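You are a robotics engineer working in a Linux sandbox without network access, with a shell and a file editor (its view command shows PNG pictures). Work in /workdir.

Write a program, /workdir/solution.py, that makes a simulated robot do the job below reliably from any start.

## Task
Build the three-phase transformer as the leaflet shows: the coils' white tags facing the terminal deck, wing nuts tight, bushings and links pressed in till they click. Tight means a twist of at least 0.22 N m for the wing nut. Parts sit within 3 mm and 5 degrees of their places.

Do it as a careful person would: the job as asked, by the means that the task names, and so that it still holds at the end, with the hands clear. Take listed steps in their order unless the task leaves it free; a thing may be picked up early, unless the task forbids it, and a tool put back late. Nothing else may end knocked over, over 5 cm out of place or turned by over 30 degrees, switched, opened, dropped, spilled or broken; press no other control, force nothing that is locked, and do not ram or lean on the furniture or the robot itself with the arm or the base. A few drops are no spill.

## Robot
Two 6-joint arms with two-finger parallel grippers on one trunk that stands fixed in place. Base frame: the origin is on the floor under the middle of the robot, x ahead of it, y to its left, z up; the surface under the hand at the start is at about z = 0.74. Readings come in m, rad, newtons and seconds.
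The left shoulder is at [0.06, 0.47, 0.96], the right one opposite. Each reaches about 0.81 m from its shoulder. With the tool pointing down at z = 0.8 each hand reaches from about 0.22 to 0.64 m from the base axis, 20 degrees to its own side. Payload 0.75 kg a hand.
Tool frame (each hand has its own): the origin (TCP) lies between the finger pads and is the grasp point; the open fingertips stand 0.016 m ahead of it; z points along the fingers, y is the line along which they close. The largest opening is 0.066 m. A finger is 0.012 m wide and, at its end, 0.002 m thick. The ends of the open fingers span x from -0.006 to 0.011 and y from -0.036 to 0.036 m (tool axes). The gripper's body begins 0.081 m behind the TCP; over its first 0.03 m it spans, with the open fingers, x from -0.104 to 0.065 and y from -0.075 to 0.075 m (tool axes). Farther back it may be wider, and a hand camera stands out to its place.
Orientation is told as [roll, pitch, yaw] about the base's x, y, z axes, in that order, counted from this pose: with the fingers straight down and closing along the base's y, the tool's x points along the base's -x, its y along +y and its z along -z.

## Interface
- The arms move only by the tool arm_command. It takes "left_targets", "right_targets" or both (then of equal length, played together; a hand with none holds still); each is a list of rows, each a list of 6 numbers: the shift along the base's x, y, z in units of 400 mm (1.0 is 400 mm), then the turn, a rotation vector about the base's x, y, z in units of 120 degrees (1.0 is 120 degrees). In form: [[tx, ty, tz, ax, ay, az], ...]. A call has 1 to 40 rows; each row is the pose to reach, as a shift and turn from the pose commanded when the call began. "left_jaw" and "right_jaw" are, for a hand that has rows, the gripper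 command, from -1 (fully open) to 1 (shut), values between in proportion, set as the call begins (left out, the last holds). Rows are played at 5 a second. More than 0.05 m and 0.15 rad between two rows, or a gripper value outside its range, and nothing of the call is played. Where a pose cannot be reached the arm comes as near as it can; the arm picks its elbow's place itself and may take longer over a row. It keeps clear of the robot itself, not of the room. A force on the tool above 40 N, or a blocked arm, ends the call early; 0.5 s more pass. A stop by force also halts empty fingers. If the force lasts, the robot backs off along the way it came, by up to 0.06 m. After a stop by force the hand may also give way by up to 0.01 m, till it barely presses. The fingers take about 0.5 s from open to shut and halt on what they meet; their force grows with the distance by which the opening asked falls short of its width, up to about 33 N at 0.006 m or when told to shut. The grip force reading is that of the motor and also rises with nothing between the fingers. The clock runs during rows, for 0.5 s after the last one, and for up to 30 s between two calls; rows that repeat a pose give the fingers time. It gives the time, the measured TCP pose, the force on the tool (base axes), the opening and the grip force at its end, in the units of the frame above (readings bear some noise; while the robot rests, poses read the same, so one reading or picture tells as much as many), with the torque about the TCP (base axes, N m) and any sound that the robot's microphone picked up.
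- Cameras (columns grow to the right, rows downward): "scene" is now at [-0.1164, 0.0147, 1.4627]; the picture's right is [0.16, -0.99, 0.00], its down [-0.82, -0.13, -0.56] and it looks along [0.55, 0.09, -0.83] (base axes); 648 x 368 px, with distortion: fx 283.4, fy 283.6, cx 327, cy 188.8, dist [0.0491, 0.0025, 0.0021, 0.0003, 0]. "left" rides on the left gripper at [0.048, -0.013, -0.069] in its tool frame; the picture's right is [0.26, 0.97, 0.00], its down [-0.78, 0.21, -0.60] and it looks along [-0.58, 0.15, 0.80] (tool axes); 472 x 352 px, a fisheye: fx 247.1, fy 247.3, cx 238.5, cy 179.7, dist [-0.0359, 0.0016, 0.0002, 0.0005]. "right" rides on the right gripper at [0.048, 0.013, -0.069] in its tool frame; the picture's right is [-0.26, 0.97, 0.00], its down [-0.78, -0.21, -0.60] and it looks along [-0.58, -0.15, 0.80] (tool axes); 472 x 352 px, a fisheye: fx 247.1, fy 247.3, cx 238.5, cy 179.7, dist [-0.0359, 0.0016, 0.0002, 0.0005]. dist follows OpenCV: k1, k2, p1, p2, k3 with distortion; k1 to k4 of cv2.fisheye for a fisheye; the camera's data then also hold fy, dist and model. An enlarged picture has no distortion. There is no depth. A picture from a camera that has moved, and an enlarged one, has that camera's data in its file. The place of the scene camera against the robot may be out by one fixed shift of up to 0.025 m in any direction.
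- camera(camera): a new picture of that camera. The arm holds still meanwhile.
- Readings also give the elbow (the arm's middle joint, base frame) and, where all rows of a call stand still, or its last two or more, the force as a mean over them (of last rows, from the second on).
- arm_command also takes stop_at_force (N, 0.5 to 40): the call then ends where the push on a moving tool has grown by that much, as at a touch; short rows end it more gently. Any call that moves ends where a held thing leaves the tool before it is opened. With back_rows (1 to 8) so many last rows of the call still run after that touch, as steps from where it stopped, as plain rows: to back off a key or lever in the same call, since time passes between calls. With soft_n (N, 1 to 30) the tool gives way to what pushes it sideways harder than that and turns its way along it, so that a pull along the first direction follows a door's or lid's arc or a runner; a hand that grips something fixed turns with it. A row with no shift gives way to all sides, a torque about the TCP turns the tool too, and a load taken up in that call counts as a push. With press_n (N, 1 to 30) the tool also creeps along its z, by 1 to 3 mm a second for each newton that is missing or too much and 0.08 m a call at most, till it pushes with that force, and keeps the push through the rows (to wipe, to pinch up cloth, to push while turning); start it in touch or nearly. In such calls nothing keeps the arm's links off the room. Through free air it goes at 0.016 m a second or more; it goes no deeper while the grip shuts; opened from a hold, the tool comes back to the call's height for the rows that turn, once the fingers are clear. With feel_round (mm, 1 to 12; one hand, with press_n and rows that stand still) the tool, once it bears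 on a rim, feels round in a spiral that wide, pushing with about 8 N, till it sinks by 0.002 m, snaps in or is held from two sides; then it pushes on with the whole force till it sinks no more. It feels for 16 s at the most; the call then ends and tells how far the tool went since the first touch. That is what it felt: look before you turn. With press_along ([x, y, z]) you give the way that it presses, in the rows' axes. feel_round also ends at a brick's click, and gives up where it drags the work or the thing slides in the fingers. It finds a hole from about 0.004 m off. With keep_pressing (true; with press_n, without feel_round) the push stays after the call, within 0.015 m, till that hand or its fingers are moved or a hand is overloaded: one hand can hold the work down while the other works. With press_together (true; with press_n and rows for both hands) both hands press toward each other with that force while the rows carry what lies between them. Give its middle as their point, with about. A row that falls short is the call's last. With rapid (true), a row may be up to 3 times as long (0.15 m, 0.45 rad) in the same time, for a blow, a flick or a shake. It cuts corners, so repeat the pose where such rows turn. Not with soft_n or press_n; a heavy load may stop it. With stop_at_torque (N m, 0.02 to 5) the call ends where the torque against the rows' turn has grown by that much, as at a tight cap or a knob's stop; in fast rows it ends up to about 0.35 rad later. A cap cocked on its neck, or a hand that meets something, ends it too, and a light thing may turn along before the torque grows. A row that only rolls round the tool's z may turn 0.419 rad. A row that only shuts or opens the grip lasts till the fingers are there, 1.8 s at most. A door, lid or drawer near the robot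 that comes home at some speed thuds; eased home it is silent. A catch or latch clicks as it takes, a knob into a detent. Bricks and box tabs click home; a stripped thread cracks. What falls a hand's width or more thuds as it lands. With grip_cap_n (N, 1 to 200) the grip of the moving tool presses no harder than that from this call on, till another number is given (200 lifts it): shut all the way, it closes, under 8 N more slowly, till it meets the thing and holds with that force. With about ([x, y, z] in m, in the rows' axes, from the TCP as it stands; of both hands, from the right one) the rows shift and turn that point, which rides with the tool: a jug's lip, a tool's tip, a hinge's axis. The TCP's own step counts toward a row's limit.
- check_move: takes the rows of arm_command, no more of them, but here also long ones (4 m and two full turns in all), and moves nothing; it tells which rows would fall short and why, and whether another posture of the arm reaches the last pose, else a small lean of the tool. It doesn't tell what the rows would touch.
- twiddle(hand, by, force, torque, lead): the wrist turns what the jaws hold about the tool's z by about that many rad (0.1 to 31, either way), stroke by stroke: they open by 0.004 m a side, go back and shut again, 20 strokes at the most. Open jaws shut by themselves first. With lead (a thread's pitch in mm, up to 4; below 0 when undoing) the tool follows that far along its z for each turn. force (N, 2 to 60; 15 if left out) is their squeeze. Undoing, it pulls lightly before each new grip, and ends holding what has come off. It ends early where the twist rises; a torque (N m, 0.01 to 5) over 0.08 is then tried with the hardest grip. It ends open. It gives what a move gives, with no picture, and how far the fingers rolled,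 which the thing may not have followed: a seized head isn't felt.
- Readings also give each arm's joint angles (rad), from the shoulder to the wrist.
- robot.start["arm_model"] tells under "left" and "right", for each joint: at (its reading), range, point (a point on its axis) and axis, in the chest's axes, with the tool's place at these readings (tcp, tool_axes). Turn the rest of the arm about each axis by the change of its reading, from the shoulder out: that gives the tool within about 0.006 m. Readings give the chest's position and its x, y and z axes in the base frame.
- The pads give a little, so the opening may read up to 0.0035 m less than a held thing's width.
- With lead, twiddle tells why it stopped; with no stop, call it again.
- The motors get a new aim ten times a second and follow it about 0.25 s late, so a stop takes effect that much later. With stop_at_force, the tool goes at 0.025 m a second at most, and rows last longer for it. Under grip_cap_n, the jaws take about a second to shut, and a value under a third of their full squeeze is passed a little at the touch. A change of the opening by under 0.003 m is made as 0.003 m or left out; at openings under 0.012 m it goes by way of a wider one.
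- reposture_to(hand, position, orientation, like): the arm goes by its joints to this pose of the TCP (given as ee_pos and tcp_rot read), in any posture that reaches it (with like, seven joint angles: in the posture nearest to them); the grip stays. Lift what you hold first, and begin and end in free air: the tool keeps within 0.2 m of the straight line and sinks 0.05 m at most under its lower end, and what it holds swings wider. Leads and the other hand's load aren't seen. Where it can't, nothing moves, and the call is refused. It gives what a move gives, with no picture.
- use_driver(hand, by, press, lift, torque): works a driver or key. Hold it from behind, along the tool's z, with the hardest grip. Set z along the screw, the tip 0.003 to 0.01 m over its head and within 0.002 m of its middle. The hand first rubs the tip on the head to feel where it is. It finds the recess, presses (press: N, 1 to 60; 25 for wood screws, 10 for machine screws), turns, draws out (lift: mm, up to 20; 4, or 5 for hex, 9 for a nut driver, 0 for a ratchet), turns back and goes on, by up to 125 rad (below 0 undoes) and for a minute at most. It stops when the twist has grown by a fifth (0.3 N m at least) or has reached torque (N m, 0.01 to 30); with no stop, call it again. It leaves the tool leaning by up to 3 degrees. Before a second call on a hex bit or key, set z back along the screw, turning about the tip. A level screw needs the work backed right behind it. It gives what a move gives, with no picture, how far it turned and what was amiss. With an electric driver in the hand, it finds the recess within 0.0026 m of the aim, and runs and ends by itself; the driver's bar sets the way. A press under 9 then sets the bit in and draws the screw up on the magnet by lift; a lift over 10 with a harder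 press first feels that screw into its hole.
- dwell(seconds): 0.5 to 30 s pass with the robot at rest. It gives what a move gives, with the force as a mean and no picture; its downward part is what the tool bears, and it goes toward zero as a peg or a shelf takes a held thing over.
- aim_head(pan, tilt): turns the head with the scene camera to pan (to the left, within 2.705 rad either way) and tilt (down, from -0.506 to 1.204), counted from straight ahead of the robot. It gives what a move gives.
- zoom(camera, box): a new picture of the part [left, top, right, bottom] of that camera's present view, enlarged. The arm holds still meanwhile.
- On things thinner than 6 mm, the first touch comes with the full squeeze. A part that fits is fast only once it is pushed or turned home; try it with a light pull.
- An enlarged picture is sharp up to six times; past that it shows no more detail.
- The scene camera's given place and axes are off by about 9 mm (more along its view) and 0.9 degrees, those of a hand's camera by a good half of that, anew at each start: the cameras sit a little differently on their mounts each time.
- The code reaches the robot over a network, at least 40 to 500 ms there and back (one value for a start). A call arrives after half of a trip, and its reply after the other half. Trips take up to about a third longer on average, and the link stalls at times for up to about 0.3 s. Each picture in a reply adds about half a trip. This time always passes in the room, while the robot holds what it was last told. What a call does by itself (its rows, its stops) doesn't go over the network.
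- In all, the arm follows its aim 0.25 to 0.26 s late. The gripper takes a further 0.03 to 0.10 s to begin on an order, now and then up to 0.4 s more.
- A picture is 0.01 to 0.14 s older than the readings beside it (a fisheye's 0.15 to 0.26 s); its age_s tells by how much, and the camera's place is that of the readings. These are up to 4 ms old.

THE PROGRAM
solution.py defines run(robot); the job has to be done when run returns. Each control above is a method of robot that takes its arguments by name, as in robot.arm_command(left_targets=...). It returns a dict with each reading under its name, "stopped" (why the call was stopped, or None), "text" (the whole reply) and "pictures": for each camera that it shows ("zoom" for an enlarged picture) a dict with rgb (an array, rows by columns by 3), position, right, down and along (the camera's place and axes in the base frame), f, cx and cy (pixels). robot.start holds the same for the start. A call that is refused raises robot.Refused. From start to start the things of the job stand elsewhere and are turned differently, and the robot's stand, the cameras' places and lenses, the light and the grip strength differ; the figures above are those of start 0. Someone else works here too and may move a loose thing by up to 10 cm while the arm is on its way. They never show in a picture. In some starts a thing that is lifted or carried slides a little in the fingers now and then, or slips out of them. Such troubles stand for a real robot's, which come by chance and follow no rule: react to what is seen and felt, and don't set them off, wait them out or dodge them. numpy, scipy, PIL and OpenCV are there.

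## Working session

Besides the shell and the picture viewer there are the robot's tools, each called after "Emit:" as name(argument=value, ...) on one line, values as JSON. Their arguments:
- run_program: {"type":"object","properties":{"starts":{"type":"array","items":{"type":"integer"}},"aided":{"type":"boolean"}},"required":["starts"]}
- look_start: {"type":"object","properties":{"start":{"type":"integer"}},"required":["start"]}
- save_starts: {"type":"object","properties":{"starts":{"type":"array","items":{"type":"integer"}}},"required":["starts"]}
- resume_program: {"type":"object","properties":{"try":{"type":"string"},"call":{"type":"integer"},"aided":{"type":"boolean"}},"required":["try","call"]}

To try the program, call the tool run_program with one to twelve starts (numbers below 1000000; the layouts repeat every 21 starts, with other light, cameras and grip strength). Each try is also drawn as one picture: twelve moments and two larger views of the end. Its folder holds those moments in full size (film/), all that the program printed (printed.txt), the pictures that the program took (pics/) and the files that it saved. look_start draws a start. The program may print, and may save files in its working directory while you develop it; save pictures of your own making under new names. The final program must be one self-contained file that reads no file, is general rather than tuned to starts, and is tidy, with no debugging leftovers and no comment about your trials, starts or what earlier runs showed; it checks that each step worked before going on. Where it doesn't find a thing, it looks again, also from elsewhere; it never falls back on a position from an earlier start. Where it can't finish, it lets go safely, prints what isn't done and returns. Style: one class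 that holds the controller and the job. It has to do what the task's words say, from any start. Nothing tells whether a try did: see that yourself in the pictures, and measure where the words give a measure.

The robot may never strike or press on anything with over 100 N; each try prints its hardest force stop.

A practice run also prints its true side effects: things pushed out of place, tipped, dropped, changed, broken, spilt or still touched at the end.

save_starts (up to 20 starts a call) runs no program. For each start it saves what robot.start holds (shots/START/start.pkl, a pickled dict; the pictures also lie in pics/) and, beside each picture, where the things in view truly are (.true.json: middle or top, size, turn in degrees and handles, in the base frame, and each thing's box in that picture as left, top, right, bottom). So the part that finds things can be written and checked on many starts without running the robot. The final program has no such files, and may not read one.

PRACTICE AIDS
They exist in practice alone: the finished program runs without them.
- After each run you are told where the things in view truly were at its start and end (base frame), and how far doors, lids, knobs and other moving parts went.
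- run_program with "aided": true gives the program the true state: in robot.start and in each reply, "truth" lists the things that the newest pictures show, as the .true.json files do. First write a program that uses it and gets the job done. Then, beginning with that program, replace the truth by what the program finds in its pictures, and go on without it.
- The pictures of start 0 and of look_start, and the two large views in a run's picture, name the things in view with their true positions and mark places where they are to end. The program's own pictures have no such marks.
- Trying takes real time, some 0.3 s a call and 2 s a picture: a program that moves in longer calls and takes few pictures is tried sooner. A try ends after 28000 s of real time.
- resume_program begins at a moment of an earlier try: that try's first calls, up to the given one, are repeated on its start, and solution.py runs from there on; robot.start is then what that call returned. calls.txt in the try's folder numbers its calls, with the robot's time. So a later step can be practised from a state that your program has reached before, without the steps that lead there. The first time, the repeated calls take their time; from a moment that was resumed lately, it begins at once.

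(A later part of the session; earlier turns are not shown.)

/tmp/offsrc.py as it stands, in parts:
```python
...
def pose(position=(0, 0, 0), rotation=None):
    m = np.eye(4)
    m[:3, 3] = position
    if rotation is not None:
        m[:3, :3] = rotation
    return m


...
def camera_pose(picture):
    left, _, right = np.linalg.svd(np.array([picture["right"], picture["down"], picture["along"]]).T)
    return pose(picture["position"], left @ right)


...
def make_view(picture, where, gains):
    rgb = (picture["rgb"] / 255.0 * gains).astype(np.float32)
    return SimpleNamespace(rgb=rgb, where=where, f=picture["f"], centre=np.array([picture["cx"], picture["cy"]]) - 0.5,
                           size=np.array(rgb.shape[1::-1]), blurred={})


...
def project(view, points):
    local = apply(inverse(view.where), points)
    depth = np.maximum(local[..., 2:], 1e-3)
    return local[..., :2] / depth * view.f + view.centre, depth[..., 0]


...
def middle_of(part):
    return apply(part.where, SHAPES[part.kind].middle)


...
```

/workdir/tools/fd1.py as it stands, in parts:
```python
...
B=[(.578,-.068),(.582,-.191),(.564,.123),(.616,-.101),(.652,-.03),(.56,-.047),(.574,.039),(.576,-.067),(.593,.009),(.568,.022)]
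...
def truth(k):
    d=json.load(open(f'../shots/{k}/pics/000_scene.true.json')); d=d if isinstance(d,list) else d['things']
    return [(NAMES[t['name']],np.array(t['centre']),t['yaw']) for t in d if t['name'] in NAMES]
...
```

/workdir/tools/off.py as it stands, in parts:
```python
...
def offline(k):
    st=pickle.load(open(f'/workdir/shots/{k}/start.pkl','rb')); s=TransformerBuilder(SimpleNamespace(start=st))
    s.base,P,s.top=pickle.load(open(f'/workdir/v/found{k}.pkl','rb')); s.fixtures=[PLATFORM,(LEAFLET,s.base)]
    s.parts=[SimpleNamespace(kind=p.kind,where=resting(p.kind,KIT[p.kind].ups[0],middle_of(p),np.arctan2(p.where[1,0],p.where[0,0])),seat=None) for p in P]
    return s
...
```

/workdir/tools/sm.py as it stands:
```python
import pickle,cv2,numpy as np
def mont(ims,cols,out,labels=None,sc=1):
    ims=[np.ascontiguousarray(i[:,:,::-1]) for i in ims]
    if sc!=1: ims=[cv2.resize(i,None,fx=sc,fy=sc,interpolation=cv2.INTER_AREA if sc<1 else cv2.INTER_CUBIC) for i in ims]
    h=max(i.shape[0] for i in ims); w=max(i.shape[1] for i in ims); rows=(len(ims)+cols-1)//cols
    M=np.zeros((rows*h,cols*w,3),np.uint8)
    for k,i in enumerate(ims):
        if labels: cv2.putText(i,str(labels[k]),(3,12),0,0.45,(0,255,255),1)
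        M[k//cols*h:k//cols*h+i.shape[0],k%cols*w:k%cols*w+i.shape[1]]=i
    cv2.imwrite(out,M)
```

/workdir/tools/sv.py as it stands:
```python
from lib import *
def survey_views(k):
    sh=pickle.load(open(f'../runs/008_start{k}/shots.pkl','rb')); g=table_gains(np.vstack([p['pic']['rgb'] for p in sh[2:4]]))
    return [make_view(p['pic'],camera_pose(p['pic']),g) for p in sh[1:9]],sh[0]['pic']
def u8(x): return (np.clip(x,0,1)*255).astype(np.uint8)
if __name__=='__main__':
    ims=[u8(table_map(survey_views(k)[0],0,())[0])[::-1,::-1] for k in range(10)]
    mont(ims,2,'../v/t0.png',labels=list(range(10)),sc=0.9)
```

```bash
cd /workdir && cat src/survey.py src/handling.py; cat tools/dev.py exp/common.py
```

```text
    # ------------------------------------------------------------ surveying the table

    def find_base(self):
        """Look for the base from the head, in several directions if need be."""
        for pan in (0.0, 0.25, -0.25):
            self.call("aim_head", pan=pan, tilt=0.9)
            self.lenses = dict(self.lenses, scene=self.call("camera", camera="scene")["pictures"]["scene"])
            view = self.scene_view(np.array(list(product((0.36, 0.8), pan + np.array([-0.38, 0.38]), (TABLE, 0.85)))))
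            eye, fits = view.where[:3, 3], []
            tries = [slide(view, BASE, pose((x, pan + y, TABLE)), 0.035)
                     for x, y in product(np.arange(0.44, 0.75, 0.06), np.arange(-0.27, 0.28, 0.06))]
            for where, _ in sorted(tries, key=lambda entry: -entry[1])[:5]:
                where = pose(eye + (where[:3, 3] - eye) * (TABLE - eye[2]) / (where[2, 3] - eye[2]))
                fits.append(refine([view], BASE, where, where, belief((30, 30, 1), (0.5, 0.5, 15)), (), (6, 5, 4, 3, 3)))
            best = max(fits, key=lambda fit: fit.support)
            if best.score > 0.55 and best.support > 150:
                self.base = pose((*best.where[:2, 3], TABLE), spin(2, turn_of(best.where)[2]))
                return True
        return False

    def calibrate(self):
        """Learn where the base stands and how far the arms' and the cameras' readings are out."""
        if not (all(self.park(arm) for arm in self.arms) and self.find_base()):
            return False
        self.fixtures = [PLATFORM, (LEAFLET, self.base), (CLUTTER, pose())]
        for arm in self.arms:
            if not any(self.calibrate_lens(arm) > 0.6 for _ in range(3)):
                return False
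        for arm in self.arms:
            if not (any(self.calibrate_arm(arm) for _ in range(3)) and self.park(arm)):
                return False
        self.fixtures = [PLATFORM, (LEAFLET, self.base)]
        view, where = self.scene_view(apply(self.base, BASE.corners * 1.4)), self.base
        for radius in (0.05, 0.012):
            where = slide(view, BASE, where, radius)[0]
        found = refine([view], BASE, where, where, belief(20, 0.9), (), (10, 8, 6, 4, 3, 3))
        self.scene_fix = self.base @ inverse(found.where)
        return found.score > 0.5

    def loose(self, kind=None):
        held = [arm.held for arm in self.arms]
        return [p for p in self.parts if p.seat is None and kind in (None, p.kind) and not any(p is h for h in held)]

    def missing(self, kind):
        return KIT[kind].count - sum(part.kind == kind for part in self.parts)

    def gather(self, views):
        """Add the parts that these views show and that are not known yet."""
        for usual in (True, False):
            for kind in KIT:
                if self.missing(kind):
                    ups = KIT[kind].ups[:1] if usual else KIT[kind].ups
                    others = self.blockers() + [(*fixture, 0.0) for fixture in self.fixtures]
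                    self.parts += [SimpleNamespace(kind=kind, where=fit.where, seat=None)
                                   for fit in seek(views, kind, self.missing(kind), self.top, others, ups)]

    def survey(self):
        """Look over the whole table from the head and bring the list of loose parts up to date."""
        for arm in self.arms:
            self.park(arm)
        views = [self.scene_view(np.array(list(product(xs, (y - 0.22, y + 0.22), (TABLE, TABLE + 0.06)))))
                 for xs in ((0.18, 0.52), (0.46, 0.82)) for y in (-0.51, -0.17, 0.17, 0.51)]
        if self.top is None:
            self.top = table_top(views)
        for part in self.loose():
            body, others, middle = SHAPES[part.kind], self.blockers(part), middle_of(part)
            view = max(views, key=lambda v: (v.size / 2 - np.abs(project(v, middle)[0] - v.size / 2)).min())
            found = refine([view], body, part.where, part.where, belief(3, 3), others, (6, 4, 3, 3))
            if found.score < 0.45 and found.count > 0.4 * len(outline(view, body, part.where).index):
                self.parts = [p for p in self.parts if p is not part]
        self.gather(views)
    # ------------------------------------------------------------ planning

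    def station(self, part, where, rise=LIFT, copies=None, extra=0.0):
        """What every grip of each arm costs with the part at this pose and raised by so much; reach alone, as yet."""
        tools = where @ (KIT[part.kind].copies if copies is None else copies)[:, None] @ grips_of(part.kind).tools
        costs = np.array([awkwardness(hand, tools) + awkwardness(hand, pose(rise * Z) @ tools) for hand in SIDE]) / 2
        costs = np.where(tools[..., 2, 2] < -0.2, costs + extra, np.inf)
        return SimpleNamespace(where=where, rise=rise, tools=tools, costs=costs, least=costs.min(1), checked=set())

    def crowding(self, arm, part, tool, width, rise):
        """The cost of how near the hand comes to things as it closes in, lets go or lifts there."""
        things, least = self.things(part), 0.007
        stops = [(tool @ pose(-back * Z), min(width + 0.008, WIDEST)) for back in (0, 0.02, STAND_OFF)]
        stops += [(pose(height * Z) @ tool, width) for height in np.linspace(0, rise, int(rise / 0.025) + 2)[1:]]
        for stop, opening in stops:
            least, above = self.room(arm, solve_arm(arm.hand, stop), opening, things, least)
            if least < 0 or above < -0.0005 or np.isinf(awkwardness(arm.hand, stop, 0.05)):
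                return np.inf
        return 2.5 * (1 - least / 0.007) ** 2

    def cheapest(self, part, ways):
        """The first leg of the cheapest of these chains of stations: its cost, arm, both tool poses, width and end."""
        grips = grips_of(part.kind)
        while True:
            legs = [[a.least + b.least + grips.costs for a, b in zip(way, way[1:])] for way in ways]
            totals = [sum(leg.min() + RELAY_COST for leg in way) for way in legs]
            ways = [way for way, total in zip(ways, totals) if total < np.inf]
            if not ways:
                return None
            legs = [leg for leg, total in zip(legs, totals) if total < np.inf]
            best = int(np.argmin([total for total in totals if total < np.inf]))
            chosen, settled = [], True
            for i, leg in enumerate(legs[best]):
                side, grip = np.unravel_index(np.argmin(leg), leg.shape)
                for place in ways[best][i:i + 2]:
                    copy = np.argmin(place.costs[side, :, grip])
                    chosen.append((self.arms[side], place.tools[copy, grip], grips.widths[grip]))
                    if (side, copy, grip) not in place.checked:
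                        place.checked.add((side, copy, grip))
                        place.costs[side, copy, grip] += self.crowding(chosen[-1][0], part, *chosen[-1][1:], place.rise)
                        place.least[side, grip], settled = place.costs[side, :, grip].min(), False
            if settled:
                return SimpleNamespace(cost=min(totals), part=part, arm=chosen[0][0], take=chosen[0][1],
                                       put=chosen[1][1], width=chosen[0][2], end=ways[best][1].where,
                                       direct=len(ways[best]) == 2)

    def free_spots(self, part, count):
        """Places within easy reach, far from other things and from each other."""
        cells = np.array(list(product(np.arange(0.3, 0.53, 0.02), np.arange(-0.44, 0.45, 0.02))))
        inside = cv2.distanceTransform(self.top, cv2.DIST_L2, 3) * CELL
        edge = inside[np.searchsorted(MAP_X, cells[:, 0]), np.searchsorted(MAP_Y, cells[:, 1])]
        points = np.vstack([apply(where, skin(body.solids, 0.03) if body is BASE else body.corners)[:, :2]
                            for body, where in self.things(part)[len(self.fixtures):]])
        space = np.minimum(np.linalg.norm(cells[:, None] - points, axis=2).min(1), np.minimum(edge, 0.1))
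        space -= SHAPES[part.kind].reach
        spots = []
        while len(spots) < count and space.max() > 0.008:
            spots.append(cells[np.argmax(space - 0.03 * np.abs(cells - (0.4, 0)).sum(1) * (space > 0.008))])
            space[np.linalg.norm(cells - spots[-1], axis=1) < 0.1] = 0
        return spots

    def plan(self, part, place):
        """How to bring the part to its seat or, by way of the table, nearer to it; None if there is no way."""
        start = self.station(part, part.where)
        goals = [self.station(part, pose(gap * Z) @ self.base @ place.where, place.rise + HOVER - gap, place.copies,
                              60 * gap) for gap in place.slides]
        direct = self.cheapest(part, [(start, goal) for goal in goals])
        if direct and direct.cost < 2 * RELAY_COST:
            return direct
        lies = [up for up in KIT[part.kind].ups if up @ part.where[2, :3] > 0.9 or up[2] > 0.9]
        relays = [self.station(part, resting(part.kind, up, spot, yaw))
                  for spot in self.free_spots(part, 6) for up in lies
                  for yaw in np.arange(0, 2 * np.pi / (len(KIT[part.kind].copies) if up[2] > 0.9 else 1) - 0.01, np.pi / 6)]
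        return self.cheapest(part, [(start, goal) for goal in goals] + list(product([start], relays, goals)))

    # ------------------------------------------------------------ picking up

    def sight_part(self, arm, part, radius):
        """Fit a part on the table to a picture from the hand."""
        body, others = SHAPES[part.kind], self.blockers(part)
        view = self.hand_view(arm, middle_of(part) + (body.reach * 0.7 + radius) * CUBE)
        where = slide(view, body, part.where, radius, others)[0]
        return fit_part(view, part.kind, where, part.where, belief((8, 8, 2), (2, 2, 15)), others, (16, 12, 8, 6, 4, 3))

    def sight_load(self, arm):
        """Find how the held part sits in the fingers; False if the picture doesn't show it there."""
        body = SHAPES[arm.held.kind]
        view = self.hand_view(arm, apply(self.tool(arm) @ arm.grip, body.middle + (body.corners - body.middle) * 1.3))
        tool, others = self.tool(arm), [(fingers_shape(round(arm.opening / MM)), self.tool(arm), 0.0007)]
        expected, prior = tool @ arm.grip, belief((4, 1, 4), (2, 10, 2), tool[:3, :3])
        starts = [expected, slide(view, body, expected, 0.008, others)[0]]
        found = max((fit_part(view, arm.held.kind, start, expected, prior, others, (20, 14, 10, 7, 5, 4, 3))
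                     for start in starts), key=lambda fit: fit.score)
        if found.score > 0.4:
            arm.grip = inverse(tool) @ found.where
        return found.score > 0.4

    def pick(self, move):
        """Take a part as planned; True once it is lifted and seen in the fingers."""
        arm, part = move.arm, move.part
        planned = part.where
        spare = self.room(arm, solve_arm(arm.hand, move.take), move.width + 0.008, self.things(part), 0.008)[0]
        self.set_jaws(arm, min(move.width + 0.008 + spare, WIDEST))
        if not self.travel(arm, solve_arm(arm.hand, move.take @ pose(-STAND_OFF * Z))):
            return False
        for radius, back in ((0.015, 0.02), (0.004, 0.0)):
            found = self.sight_part(arm, part, radius)
            if found.score < 0.4:
                return False
            part.where = found.where
            change = offset(part.where, planned, middle_of(part))
            if np.linalg.norm(change[:3]) > 0.012 or abs(change[5]) > 0.2:
                return False
            goal = nudged(move.take, change * [1, 1, 1, 0, 0, 1], apply(planned, SHAPES[part.kind].middle))
            if not self.glide(arm, goal @ pose(-back * Z), 0.008):
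                return False
        grip = inverse(self.tool(arm)) @ part.where
        grip[1, 3] -= apply(grip, SHAPES[part.kind].middle)[1]
        self.set_jaws(arm, 0.0)
        if not -0.0045 < arm.opening - move.width < 0.003:
            return False
        arm.held, arm.grip = part, grip
        return self.glide(arm, pose(LIFT * Z) @ self.tool(arm), 0.008) and self.sight_load(arm)

    # ------------------------------------------------------------ setting down

    @staticmethod
    def upright_goal(arm, where, tool, copies):
        """The tool pose near the given one that brings the held part to this pose, or to one that looks the same."""
        twist = (inverse(where) @ tool @ arm.grip)[:2, :2]
        yaw, step = np.arctan2(twist[1, 0] - twist[0, 1], np.trace(twist)), 2 * np.pi / len(copies)
        yaw = yaw if len(copies) > 2 else np.round(yaw / step) * step
        return where @ pose(rotation=spin(2, yaw)) @ inverse(arm.grip)

    def sight_seat(self, arm, place):
        """The base's pose as the hand's camera sees it round this seat."""
        middle = apply(self.base @ place.where, (0, 0, place.mouth / 2 - 0.015))
        view = self.hand_view(arm, middle + 0.38 * np.linalg.norm(middle - (self.tool(arm) @ arm.lens)[:3, 3]) * CUBE)
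        found = refine([view], BASE, self.base, self.base, belief(1.5, 0.5), self.blockers(BASE), (12, 9, 6, 4, 3, 3))
        return found.where if found.score > 0.4 and found.support > 25 else self.base

    def let_go(self, arm, width):
        """Open the fingers and draw back along them."""
        part, tool = arm.held, self.tool(arm)
        part.where = tool @ arm.grip
        spare = self.room(arm, self.joints(arm), width + 0.008, self.things(part), 0.008)[0]
        self.set_jaws(arm, min(width + 0.008 + max(spare, 0), WIDEST))
        arm.held = None
        return self.glide(arm, tool @ pose(-STAND_OFF * Z), 0.008)

    def set_down(self, move):
        """Put the held part on the table where the plan wants it."""
        arm = move.arm
        goal = self.upright_goal(arm, move.end, move.put, KIT[move.part.kind].copies)
        return (self.travel(arm, solve_arm(arm.hand, pose(LIFT * Z) @ goal)) and self.glide(arm, pose(0.006 * Z) @ goal)
                and self.glide(arm, pose(-0.001 * Z) @ goal, 0.003, touching=True) and self.let_go(arm, move.width))

    def lower(self, arm, goal, heights, **options):
        """Go down to these heights over the goal in turn; False where the tool stays behind."""
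        for height in heights:
            if not self.glide(arm, pose(height * Z) @ goal, 0.005, **options):
                return False
            if self.tool(arm)[2, 3] - goal[2, 3] > height + 0.004:
                return False
        return True

    def push(self, arm, forces, point):
        """Bear straight down at this point with these forces in turn; returns what the robot tells."""
        q = self.joints(arm)
        effort = -jacobian(arm.hand, q, point)[2]
        return self.follow(arm, [q] * len(forces), [force * effort for force in forces], touching=True, rest=2)[1]

    def thread(self, move, place, depth):
        """Get the held part that deep into the mouth of its seat; returns the tool's pose with the part fully home."""
        arm, home = move.arm, self.base @ place.where
        put = pose(home[:3, 3] - move.end[:3, 3]) @ move.put
        goal = self.upright_goal(arm, home, put, place.copies)
        if not self.travel(arm, solve_arm(arm.hand, pose((place.rise + HOVER) * Z) @ goal)):
            return None
        for attempt in range(9):
            if not (self.glide(arm, pose((place.mouth + 0.007) * Z) @ goal, 0.006) and self.sight_load(arm)):
                return None
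            goal = self.upright_goal(arm, self.sight_seat(arm, place) @ place.where, put, place.copies)
            aside = pose(spin(2, 2.4 * attempt) @ X * 0.0007 * np.sqrt(max(attempt - 1, 0)))
            for _ in range(3):
                self.glide(arm, pose((place.mouth + 0.003) * Z) @ aside @ goal, 0.005)
                if np.linalg.norm((aside @ goal - self.tool(arm))[:2, 3]) < 0.0009:
                    break
            self.glide(arm, pose((place.mouth - depth - 0.002) * Z) @ aside @ goal, 0.003, touching=True)
            if self.tool(arm)[2, 3] - goal[2, 3] > place.mouth - depth:
                self.push(arm, (2, 4, 6), apply(self.tool(arm) @ arm.grip, (0, 0, 0)))
            if self.tool(arm)[2, 3] - goal[2, 3] < place.mouth - depth:
                return goal
        return None

    def slip_on(self, move, place):
        """Lower a ring, a coil or the yoke onto the limbs as far as the hand can go, and let it go."""
        goal = self.thread(move, place, 0.005)
        if goal is None:
            return False
        self.lower(move.arm, goal, [(move.end - self.base @ place.where)[2, 3] + 0.001], touching=True)
        return self.let_go(move.arm, move.width)


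# ================================================================ DEV ONLY
import pickle, time, os
np.set_printoptions(suppress=True, linewidth=200, precision=2)


_refine = refine


def refine(views, body, *a, **k):
    r = _refine(views, body, *a, **k)
    for v in views:
        if hasattr(v, 'fits') and len(v.fits) < 12:
            v.fits.append(([n for n, b in SHAPES.items() if b is body] + ['base' if body is BASE else 'x'])[0:1] + [r.where, r.score, r.support])
    return r


class Dev(TransformerBuilder):
    def __init__(s, robot):
        s.out = open('say.txt', 'w'); s.n = 0; s.log = []; s.views = []; s.last = robot.start; s.t0 = time.time()
        super().__init__(robot)

    def call(s, name, **k):
        r = super().call(name, **k); s.n += 1
        if 'left_ee_pos' in r: s.last = r
        if 'truth' in r: s.truth = r['truth']
        extra = [l for l in r['text'].split('\n') if not l.startswith(('left', 'right', 'time', 'chest', 'head', 'stops so far')) and name not in ('zoom', 'camera')]
        if extra or r.get('stopped'): s.say('   robot:', name, extra, r.get('stopped') or '')
        s.log.append(dict(n=s.n, name=name, args=k, motors=[a.motors for a in s.arms], reply={a: b for a, b in r.items() if a not in ('pictures', 'text', 'truth')}))
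        return r

    def say(s, *a): print(f"[{s.n} v{len(s.views) - 1} {s.last['time']:.0f}s]", *a, flush=True, file=s.out)

    def glide(s, arm, goal, *a, **k):
        ok = super().glide(arm, goal, *a, **k); m = offset(s.tool(arm), goal, goal[:3, 3]) * 1000
        s.say('     glide', ok, 'err', m[:3].round(1), m[3:].round(), 'F', arm.force.round(), 'w', round(arm.opening * 1000, 1)); return ok

    def travel(s, *a, **k):
        ok = super().travel(*a, **k)
        if not ok: s.say('  travel failed')
        return ok

    def sight_part(s, arm, part, *a):
        r = super().sight_part(arm, part, *a); m = offset(r.where, part.where, middle_of(part))
        s.say('   part', part.kind, f'{r.score:.2f}/{r.count}', (m[:3] * 1000).round(1), np.degrees(m[3:]).round(1)); return r

    def sight_load(s, arm, *a):
        g = arm.grip; ok = super().sight_load(arm, *a); m = offset(arm.grip, g, apply(g, SHAPES[arm.held.kind].middle))
        s.say('   load', ok, [float(round(f[2], 2)) for f in s.views[-1]['fits']], (m[:3] * 1000).round(1), np.degrees(m[3:]).round(1)); return ok

    def sight_seat(s, arm, place):
        b = super().sight_seat(arm, place); f = s.views[-1]['fits'][-1]; m = offset(f[1], s.base, apply(s.base @ place.where, (0, 0, place.mouth)))
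        s.say('   seat', f'{f[2]:.2f}/{f[3]:.0f}', (m[:3] * 1000).round(1), np.degrees(m[3:]).round(1)); return b

    def push(s, arm, forces, *a, **k):
        t = s.tool(arm); w = super().push(arm, forces, *a, **k); m = offset(s.tool(arm), t, t[:3, 3]) * 1000
        s.say('     push', forces, 'moved', m[:3].round(1), m[3:].round(), 'F', arm.force.round()); return w

    def peek(s, point, r=0.06): return s.scene_view(np.asarray(point) + r * CUBE)

    def keep(s, view, camera):
        s.views.append(dict(n=s.n, camera=camera, rgb=cv2.imencode('.png', (np.clip(view.rgb, 0, 1) * 255).astype(np.uint8))[1], where=view.where, f=view.f, centre=view.centre,
                            base=s.base, tools=[s.tool(a) for a in s.arms], openings=[a.opening for a in s.arms], held=[(a.held.kind, a.grip) if a.held else None for a in s.arms],
                            parts=[dict(vars(p)) for p in s.parts]))
        view.fits = s.views[-1]['fits'] = []
        return view

    def scene_view(s, *a, **k): return s.keep(super().scene_view(*a, **k), 'scene')

    def hand_view(s, arm, *a, **k): return s.keep(super().hand_view(arm, *a, **k), arm.hand)

    def checkpoint(s, label=''):
        state = {k: v for k, v in vars(s).items() if k not in ('robot', 'log', 'views', 'last', 'out', 'n')}
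        pickle.dump(state, open(f'ckpt_{s.n}.pkl', 'wb')); s.say('checkpoint', label)

    def restore(s, path):
        vars(s).update(pickle.load(open('/workdir/runs/' + path, 'rb'))); s.t0 = time.time()
        if 'left_ee_pos' in s.robot.start: s.take_readings(s.robot.start)

    def finish(s):
        pickle.dump(s.log, open('log.pkl', 'wb')); pickle.dump(s.views, open('views.pkl', 'wb')); s.say('real', round(time.time() - s.t0))


def run(robot):
    job = Dev(robot)
    try:
        experiment(job)
    finally:
        job.finish()


def desc(T): return f'h{np.degrees(np.arctan2(T[1,2],T[0,2])):.0f}t{np.degrees(np.arccos(-T[2,2])):.0f}'+('F' if T[2,0]>0 else '')
def fetch(s,place):
    for attempt in range(5):
        t0=time.time(); ms=[m for m in (s.plan(p,place) for p in s.loose(place.kind)) if m]
        if not ms: s.say('no plan',place.kind); return None
        m=min(ms,key=lambda m:m.cost); a=m.arm
        s.say('MOVE',place.kind,a.hand,'direct' if m.direct else 'relay',f'{m.cost:.1f}',middle_of(m.part),desc(m.take),desc(m.put),m.end[:3,3],f'plan {time.time()-t0:.0f}s')
        s.park([b for b in s.arms if b is not a][0])
        if not s.pick(m):
            s.say('pick failed')
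            if a.held: return None
            s.set_jaws(a,min(m.width+0.012,WIDEST)); s.glide(a,s.tool(a)@pose(-0.03*Z)); s.survey(); continue
        if m.direct: return m
        s.say('set down',s.set_down(m))

def begin(s):
    s.say('calibrated',s.calibrate(),[s.sighted(a) for a in s.arms],[np.degrees(a.offsets) for a in s.arms],s.base[:3,3]*1000,np.degrees(turn_of(s.base)))
    E=np.array([offset(s.base@t,chain(a.hand,m+a.offsets)[0],chain(a.hand,m+a.offsets)[0][:3,3]) for a,m,t in s.sightings])*1000; s.say('resid',E.std(0),np.abs(E).max(0))
    s.survey(); s.say('parts',len(s.parts)); s.checkpoint('surveyed')

def tr(s,name,near=None):
    s.call('camera',camera='scene')
    T=[t for t in getattr(s,'truth',[]) if name in t['name'] and (near is None or np.linalg.norm(np.array(t['centre'])-near)<0.05)]
    s.say('   TRUTH',[(t['centre'],t['yaw'],t['tilt'],t['foot_top_z'][0]) for t in T]); return T
def arc(s,a,pivot,angle,start=None):
    t=s.tool(a) if start is None else start; n=int(abs(angle)/0.05)+1
    tools=np.array([nudged(t,np.r_[0,0,0,0,0,angle*(i+1)/n],pivot) for i in range(n)])
    ok=np.isfinite(awkwardness(a.hand,tools)); k=n if ok.all() else int(np.argmin(ok))
    return tools[:k]
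def sweep(s,a,piv,tilt,flip=0,step=7):
    H=np.radians(np.arange(120,-121,-step)); pad=pose(np.array([-2.5,0,-4])*MM)
    T=np.array([pose(piv+0.015*Z,aimed(h,np.radians(tilt))@spin(2,flip))@pad for h in H]); q=solve_arm(a.hand,T)
    ok=np.isfinite(awkwardness(a.hand,T,0.08))&(q[:,2]-ELBOW_SET>0.45)
    runs=np.split(np.arange(len(H)),np.nonzero(~ok)[0]); r=max(runs,key=len); r=r[ok[r]]
    return T[r],q[r]
```

```bash
cd /workdir && for f in exp/e4.py exp/e5.py exp/e7.py exp/e8.py tools/off.py tools/pl2.py tools/mp.py; do echo "### $f"; cat $f | cut -c1-260; done; ls v/*.pkl
```

```text
### exp/e4.py
def experiment(s):
    begin(s)
    S=seats_in_order()
    place=S[9]; m=fetch(s,place)
    if m is None: return
    ok=s.slip_on(m,place); s.say('slipped on',ok)
    if not ok: return
    m.part.where=s.base@place.where; m.part.seat=place; s.peek(m.part.where[:3,3],.1); s.checkpoint(place.kind)
    for place in (S[12],S[15]):
        m=fetch(s,place)
        if m is None: continue
        a=m.arm; s.checkpoint('holding '+place.kind)
        goal=s.thread(m,place,0.003); s.say('threaded',goal is not None); s.peek(s.tool(a)[:3,3],.05)
        if goal is None: return
        for F in (4,8,12,16,20,25,30):
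            w=s.push(a,(F-2,F),apply(s.tool(a)@a.grip,(0,0,0))); s.say('height',round((s.tool(a)[2,3]-goal[2,3])*1000,1))
            if 'click' in w: break
        s.peek(s.tool(a)[:3,3],.05); s.sight_load(a); s.sight_seat(a,place)
        s.push(a,(F/2,0),apply(s.tool(a)@a.grip,(0,0,0)))
        s.let_go(a,m.width); s.sight_part(a,m.part,0.005); s.say('off seat',offset(m.part.where,s.base@place.where,middle_of(m.part))*1000)
        m.part.where=s.base@place.where; m.part.seat=place; s.peek(m.part.where[:3,3],.05); s.checkpoint(place.kind)
### exp/e5.py
def tr(s,name):
    s.call('camera',camera='scene')
    s.say('   TRUTH',[{k:v for k,v in t.items() if k not in('box','size')} for t in getattr(s,'truth',[]) if name in str(t.get('name'))])
def arc(s,a,pivot,angle,start=None):
    t=s.tool(a) if start is None else start; n=int(abs(angle)/0.05)+1
    tools=np.array([nudged(t,np.r_[0,0,0,0,0,angle*(i+1)/n],pivot) for i in range(n)])
    ok=np.isfinite(awkwardness(a.hand,tools)); k=n if ok.all() else int(np.argmin(ok))
    return tools[:k]
def experiment(s):
    s.restore('012_start0/ckpt_88.pkl')
    place=seats_in_order()[11]; m=fetch(s,place); a=m.arm; s.checkpoint('holding nut')
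    home=s.base@place.where; piv=home[:3,3]
    goal=s.upright_goal(a,home,m.put,place.copies)
    back=arc(s,a,piv,0.7,pose(0.02*Z)@goal); s.say('back',len(back)); put=pose(-0.02*Z)@back[-1]
    s.travel(a,solve_arm(a.hand,pose(0.025*Z)@put))
    s.glide(a,pose(0.017*Z)@put,0.006); s.sight_load(a); goal=s.upright_goal(a,s.sight_seat(a,place)@place.where,put,place.copies)
    H=lambda: s.say('height',round((s.tool(a)[2,3]-goal[2,3])*1000,1),'T',a.torque)
    for h in (0.013,0.012,0.004): s.glide(a,pose(h*Z)@goal,0.003,touching=h<0.01); H()
    tr(s,'nut'); s.push(a,(1,3),piv); H(); tr(s,'nut'); s.peek(piv,0.04); s.sight_load(a); s.checkpoint('on stud')
    for i in range(4):
        ts=arc(s,a,piv,-0.35)
        if not len(ts): break
        qs=list(solve_arm(a.hand,ts)); s.say(s.follow(a,qs,[-3*jacobian(a.hand,q,piv)[2] for q in qs],touching=True)[0],len(qs)); H(); tr(s,'nut')
    s.peek(piv,0.04); s.sight_load(a); s.push(a,(0,),piv); s.let_go(a,m.width); tr(s,'nut'); s.peek(piv,0.04); s.sight_part(a,m.part,0.005); s.checkpoint('let go')
### exp/e7.py
def experiment(s):
    s.restore('015_start0/ckpt_15.pkl')
    place=seats_in_order()[11]; a=s.arms[1]; home=s.base@place.where; piv=home[:3,3]+[0,-0.001,-0.001]
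    T,q=sweep(s,a,piv,35); s.say('sweep',len(q)*7-7,desc(T[0]),desc(T[-1]),q[0],q[-1])
    s.follow(a,list(joint_steps(a.hand,s.joints(a),q[0])))
    J=a.hand+'_jaw'; q=list(q); last=-30; total=0
    for i in range(30):
        r=s.follow(a,[q[0]]*5+q,touching=True,rest=0,grip_cap_n=20,stop_at_torque=0.3,**{J:1.0})
        m=offset(s.tool(a),T[-1],piv)*1000
        t=tr(s,'nut',piv)[0]; d=(last-t['yaw'])%360; last=t['yaw']; total+=d
        s.say('stroke',i,d,total,r[0],'w',round(a.opening*1000,1),'g',s.last[a.hand+'_gripper_force'],'err',m[:3].round(1),m[5].round(),'F',a.force.round(),'T',a.torque)
        if 'crack' in r[1]: break
        k=int(np.argmin([np.linalg.norm(turn_of(t_[:3,:3]@s.tool(a)[:3,:3].T)) for t_ in T]))
        r=s.follow(a,[s.joints(a)]*3+q[k::-1],rest=0,**{J:1-0.048/0.033}); s.checkpoint()
        if t['foot_top_z'][0]<0.8735: break
### exp/e8.py
def experiment(s):
    s.restore('016_start0/ckpt_28.pkl')
    place=seats_in_order()[11]; a=s.arms[1]; home=s.base@place.where; piv=home[:3,3]+[0,-0.001,-0.001]
    T,q=sweep(s,a,piv,35,step=4); J=a.hand+'_jaw'; q=list(q); last=-14; total=0
    for i in range(3):
        r=s.follow(a,[q[0]]*5,touching=True,rest=0,grip_cap_n=200,**{J:1.0}); s.checkpoint()
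        for k in range(1,len(q)):
            r=s.follow(a,[q[k]],touching=True,rest=2)
            m=offset(s.tool(a),T[k],piv)*1000
            s.call('camera',camera='scene'); t=[t for t in s.truth if 'nut' in t['name'] and t['centre'][2]>0.8][0]; d=(last-t['yaw']+20)%360-20; last=t['yaw']; total+=d
            s.say(i,k,d,total,t['foot_top_z'][0],r[0],'w',round(a.opening*1000,1),'g',s.last[a.hand+'_gripper_force'],'err',m[:3].round(1),m[5].round(),'F',a.force.round(),'T',a.torque)
            if 'crack' in r[1] or m[5]>250: return
        r=s.follow(a,[s.joints(a)]*3+q[::-2]+q[:1],rest=0,**{J:1-0.048/0.033}); s.checkpoint()
### tools/off.py
"""offline planner harness: s=offline(k) gives a builder with the surveyed layout k"""
import os,sys,subprocess,pickle,time
src=''
for f in 'head kin shapes vision models consts grips finding control survey handling job'.split():
    if os.path.exists(f'/workdir/src/{f}.py'): src+=open(f'/workdir/src/{f}.py').read()+'\n\n'
open('/tmp/offsrc.py','w').write(src); exec(compile(src,'/tmp/offsrc.py','exec'))
from sm import mont
np.set_printoptions(suppress=True,linewidth=170,precision=3)
def offline(k):
    st=pickle.load(open(f'/workdir/shots/{k}/start.pkl','rb')); s=TransformerBuilder(SimpleNamespace(start=st))
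    s.base,P,s.top=pickle.load(open(f'/workdir/v/found{k}.pkl','rb')); s.fixtures=[PLATFORM,(LEAFLET,s.base)]
    s.parts=[SimpleNamespace(kind=p.kind,where=resting(p.kind,KIT[p.kind].ups[0],middle_of(p),np.arctan2(p.where[1,0],p.where[0,0])),seat=None) for p in P]
    return s
def desc(T): return f'h{np.degrees(np.arctan2(T[1,2],T[0,2])):.0f}t{np.degrees(np.arccos(-T[2,2])):.0f}'+('F' if T[2,0]>0 else '')
### tools/pl2.py
"""which parts have no pick with only the fixtures/base/rest in the way, and why"""
from off import *
from collections import Counter
for k in map(int,sys.argv[1:]):
    s=offline(k); allp=list(s.parts)
    for p in allp:
        if p.kind=='rest': continue
        s.parts=allp; st=s.station(p,p.where); a=s.cheapest(p,[(st,st)])
        if a: continue
        s.parts=[q for q in allp if q.kind=='rest' or q is p]; st=s.station(p,p.where); n=np.isfinite(st.costs).sum(); idx=np.argwhere(np.isfinite(st.costs)); b=s.cheapest(p,[(st,st)])
        why=Counter()
        for side,c,g in idx[:60]:
            arm=s.arms[side]; T=st.tools[c,g]; q=solve_arm(arm.hand,T); w=min(grips_of(p.kind).widths[g]+.008,WIDEST)
            for nm,th in (('leaf',[s.fixtures[1]]),('base',[(BASE,s.base)]),('rest',[(SHAPES[r.kind],r.where) for r in s.parts if r is not p])):
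                l,ab=s.room(arm,q,w,th,0.007)
                if l<0 and ab>-0.01: why[nm]+=1
            if ab<-0.0005: why['table']+=1
        m=middle_of(p); print(k,p.kind,m[:2],'d',min(np.linalg.norm((m-SHOULDER[h])[:2]) for h in SIDE).round(3),'reachable',n,'alone:',b and desc(b.take),dict(why))
### tools/mp.py
"""top-down maps of the surveyed layouts"""
from off import *
ims=[]
for k in map(int,sys.argv[1:]):
    s=offline(k); im=np.full((420,800,3),255,np.uint8); px=lambda p: np.column_stack([(0.75-p[:,1])*533,(0.88-p[:,0])*533]).astype(np.int32)
    m=np.argwhere(s.top>0); cv2.fillConvexPoly(im,cv2.convexHull(px(np.column_stack([MAP_X[m[:,0]],MAP_Y[m[:,1]]]))),(225,235,245))
    for h in SIDE:
        c=px(SHOULDER[h][None])[0]
        for r,col in ((0.58,(0,200,0)),(0.68,(255,150,0)),(0.76,(255,0,0))): cv2.circle(im,tuple(map(int,c)),int(r*533),col,1)
    cols=dict(ring=(200,170,120),inner=(200,100,30),yellow=(230,210,0),green=(0,160,60),red=(220,0,0),yoke=(60,60,60),nut=(200,160,0),bushing=(150,150,150),link=(0,60,220),rest=(160,120,80))
    for body,where,c in [(LEAFLET,s.base,(200,200,200)),(BASE,s.base,None)]+[(SHAPES[p.kind],p.where,cols[p.kind]) for p in s.parts]:
        for so in body.solids:
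            hl=cv2.convexHull(px(apply(where,so)))
            cv2.polylines(im,[hl],True,(0,0,0),1) if c is None else cv2.fillConvexPoly(im,hl,c)
    ims.append(im[:380,20:780])
mont(ims,2,'../v/t0.png',sys.argv[1:],0.85)
v/found0.pkl
v/found1.pkl
v/found2.pkl
v/found3.pkl
v/found4.pkl
v/found5.pkl
v/found6.pkl
v/found7.pkl
v/found8.pkl
v/found9.pkl
```

```bash
cd /workdir/tools && python mp.py 0 1 2 3 4 5 6 7 8 9 2>&1 | tail -3
```

```text
(no output)
```

View /workdir/v/t0.png

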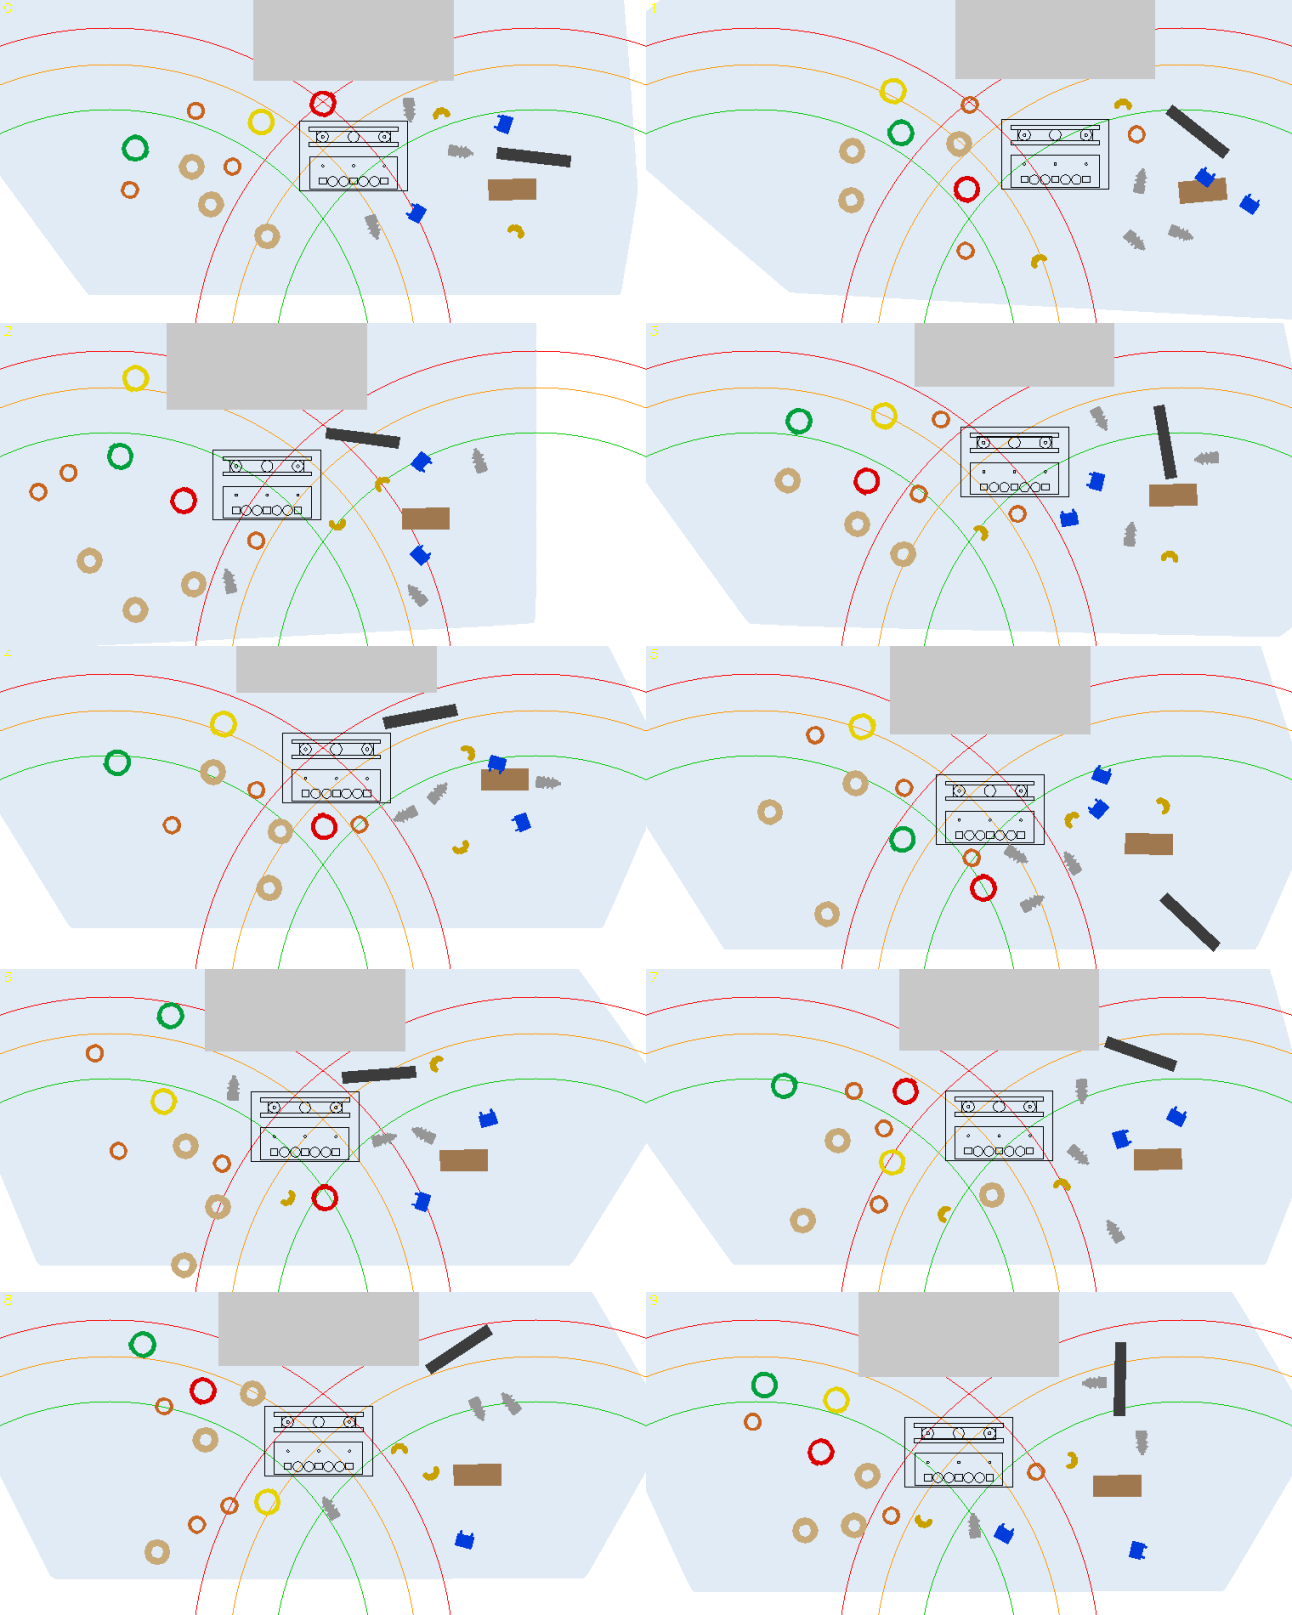

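```bash
cd /workdir/tools && cat > /tmp/a.py <<'E'
from off import *
import json
ims=[]
for k in (1,4):
    sh=pickle.load(open(f'/workdir/runs/008_start{k}/shots.pkl','rb'))
    s=offline(k); r=[p for p in s.parts if p.kind=='rest'][0]; m=middle_of(r)
    print(k,'rest',m,[middle_of(p) for p in s.parts if p.kind=='link'])
    T=json.load(open(f'/workdir/shots/{k}/pics/000_scene.true.json')); T=T if isinstance(T,list) else T['things']
    print([ (t['name'],t['centre'],t.get('tilt')) for t in T if 'link' in t['name'] or 'rest' in t['name']])
    best=None
    for pic in sh[1:9]:
        pic=pic if 'rgb' in pic else pic['pictures']['zoom']
        v=make_view(pic,camera_pose(pic),np.ones(3)); px=project(v,m)[0]; d=np.minimum(px,v.size-px).min()
        if best is None or d>best[0]: best=(d,pic['rgb'],px)
    x,y=best[2].astype(int); ims.append(cv2.resize(np.ascontiguousarray(best[1][max(y-80,0):y+80,max(x-120,0):x+120]),(720,480),interpolation=cv2.INTER_CUBIC))
mont(ims,2,'../v/t0.png',['1','4'],1)
E
cp /tmp/a.py ./_a.py && python _a.py 2>&1 | cut -c1-300 | tail
```

```text
1 rest [ 0.459 -0.517  0.751] [array([ 0.431, -0.622,  0.747]), array([ 0.489, -0.523,  0.747])]
[('star link', [0.42, -0.612, 0.747], 90)]
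Traceback (most recent call last):
  File "/workdir/tools/_a.py", line 12, in <module>
    pic=pic if 'rgb' in pic else pic['pictures']['zoom']
                                 ~~~^^^^^^^^^^^^
KeyError: 'pictures'
```

```bash
cd /workdir/tools && python - <<'E' 2>&1 | cut -c1-300 | tail
import pickle
sh=pickle.load(open('/workdir/runs/008_start1/shots.pkl','rb'))
print(type(sh),len(sh)); print([ (type(x), list(x.keys()) if isinstance(x,dict) else len(x)) for x in sh[:2]])
E
sed -n 1,25p fd4.py | cut -c1-220
```

```text
<class 'list'> 11
[(<class 'dict'>, ['tag', 'cam', 'box', 'pic']), (<class 'dict'>, ['tag', 'cam', 'box', 'pic'])]
from fd1 import *
for k in map(int,sys.argv[1:]):
    vs,b,r=fixed_views(k); T=truth(k); t0=time.time(); others=[(BASE,b,0.001),(LEAFLET,b,0),(*PLATFORM,0)]; top=table_top(vs); P=[]
    for kind in KIT:
        f=seek(vs,kind,KIT[kind].count,top,others,KIT[kind].ups[:1]); P+=f; others+=[(SHAPES[kind],p.where,0.001) for p in f]
    near=lambda p:min([t for t in T if t[0]==p.kind] or [(0,np.zeros(3),0)],key=lambda t:np.linalg.norm(t[1]-middle_of(p)))
    sh=np.median([middle_of(p)-near(p)[1] for p in P],0); out=[]
    for p in P:
        e=np.linalg.norm((middle_of(p)-near(p)[1]-sh)[:2])*1000; y=np.degrees(np.arctan2(p.where[1,0],p.where[0,0]))
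        dy=(y-near(p)[2]+180)%360-180
        out.append(f"{p.kind[:2]}{p.merit*100:.0f}"+('' if e<5 else f'!{e:.0f}' if e<60 else '?')+(f'({dy:.0f})' if p.kind not in('ring','inner','rest') and e<60 else ''))
    print(k,len(P),' '.join(out),f't{time.time()-t0:.0f}')
    pickle.dump((b,P,top),open(f'../v/found{k}.pkl','wb'))
```

```bash
cd /workdir/tools && sed -i "s/pic=pic if 'rgb' in pic else pic\['pictures'\]\['zoom'\]/pic=pic['pic']/" _a.py && python _a.py 2>&1 | cut -c1-300 | tail
```

```text
1 rest [ 0.459 -0.517  0.751] [array([ 0.431, -0.622,  0.747]), array([ 0.489, -0.523,  0.747])]
[('star link', [0.42, -0.612, 0.747], 90)]
4 rest [ 0.585 -0.402  0.751] [array([ 0.49 , -0.437,  0.747]), array([ 0.618, -0.384,  0.747])]
[('star link', [0.458, -0.438, 0.747], 90)]
```

View /workdir/v/t0.png

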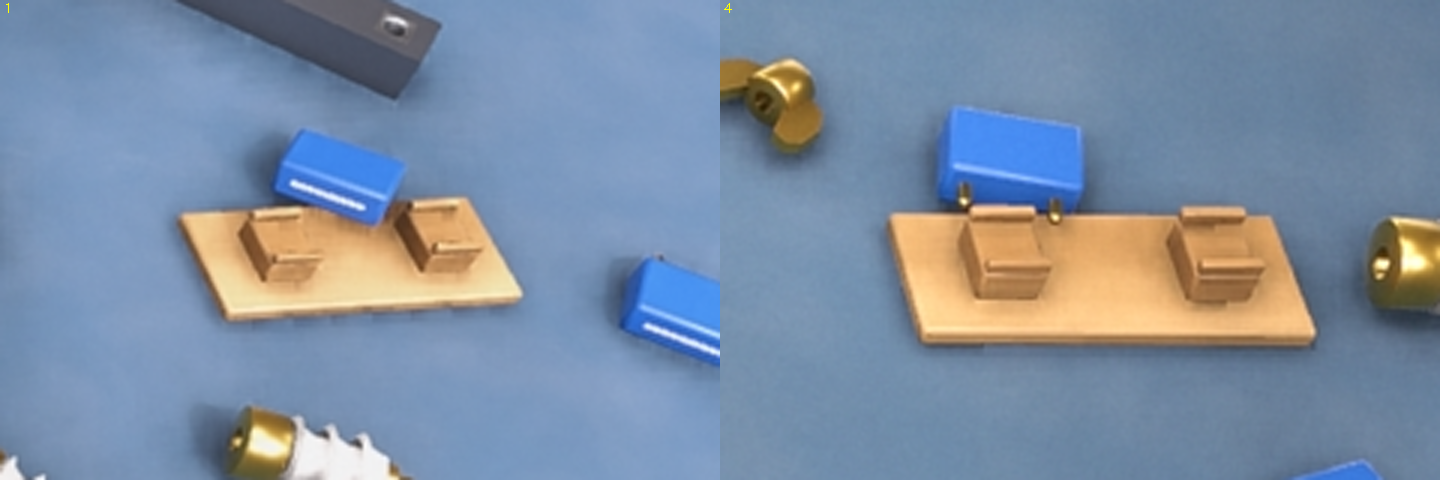

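```bash
cd /workdir
cd tools && sed -n 1,40p fd1.py | cut -c1-200 | grep -n "def truth" -A6; cat > _a.py <<'E'
from fd1 import *
for k in range(10):
    b,P,top=pickle.load(open(f'../v/found{k}.pkl','rb')); T=truth(k)
    near=lambda p:min([t for t in T if t[0]==p.kind] or [(0,np.zeros(3),0)],key=lambda t:np.linalg.norm(t[1]-middle_of(p)))
    A=np.array([middle_of(p)[:2] for p in P]); B=np.array([near(p)[1][:2] for p in P]); ok=np.linalg.norm(A-B,axis=1)<0.06
    M,_=cv2.estimateAffinePartial2D(A[ok]*1000,B[ok]*1000,method=cv2.LMEDS); f=lambda xy: M[:,:2]@xy+M[:,2]/1000
    b=b.copy(); b[:2,3]=f(b[:2,3])
    for p in P: p.where=pose((*(f(middle_of(p)[:2])-middle_of(p)[:2]),0))@p.where
    print(k,b[:2,3].round(3),np.hypot(*M[0,:2]).round(3),len(P))
    pickle.dump((b,P,top),open(f'../v/lay{k}.pkl','wb'))
E
python _a.py 2>&1 | tail -12; sed -i 's#v/found{k}.pkl#v/lay{k}.pkl#' off.py; time python pl2.py 0 1 2 3 4 5 6 7 8 9 2>&1 | cut -c1-170
```

```text
4:def truth(k):
5-    d=json.load(open(f'../shots/{k}/pics/000_scene.true.json')); d=d if isinstance(d,list) else d['things']
6-    return [(NAMES[t['name']],np.array(t['centre']),t['yaw']) for t in d if t['name'] in NAMES]
7-def fixed_views(k):
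8-    vs,_=survey_views(k); b=pose((*B[k],TABLE))
9-    r=refine(vs,BASE,b,b,belief(20,0.9),(),(8,6,4,3,3,3)); fix=b@inverse(r.where)
10-    for v in vs: v.where=fix@v.where
0 [ 0.57 -0.08] 1.002 18
1 [ 0.57 -0.18] 1.0 18
2 [0.57 0.12] 1.001 18
3 [ 0.62 -0.13] 1.001 18
4 [ 0.62 -0.03] 1.001 18
5 [ 0.57 -0.03] 1.002 18
6 [0.571 0.02 ] 1.003 18
7 [ 0.57 -0.08] 1.001 18
8 [0.57 0.02] 1.0 17
9 [0.57  0.019] 1.001 18
0 red [ 0.643 -0.013] d 0.741 reachable 0 alone: None {}
0 bushing [ 0.629 -0.204] d 0.628 reachable 60 alone: None {'table': 44, 'base': 20}
1 inner [0.636 0.009] d 0.738 reachable 0 alone: None {}
1 link [ 0.478 -0.513] d 0.42 reachable 22 alone: None {'rest': 19, 'table': 4}
2 yoke [ 0.633 -0.092] d 0.686 reachable 0 alone: None {}
3 inner [0.671 0.032] d 0.752 reachable 0 alone: None {}
4 yoke [ 0.693 -0.215] d 0.682 reachable 0 alone: None {}
6 green [0.774 0.318] d 0.73 reachable 0 alone: None {}
6 yoke [ 0.643 -0.143] d 0.668 reachable 0 alone: None {}
7 yoke [ 0.687 -0.393] d 0.631 reachable 0 alone: None {}
8 yoke [ 0.73 -0.29] d 0.694 reachable 0 alone: None {}
9 bushing [ 0.682 -0.28 ] d 0.65 reachable 30 alone: None {'table': 30}
real	0m5.115s
user	0m5.156s
sys	0m0.066s
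```

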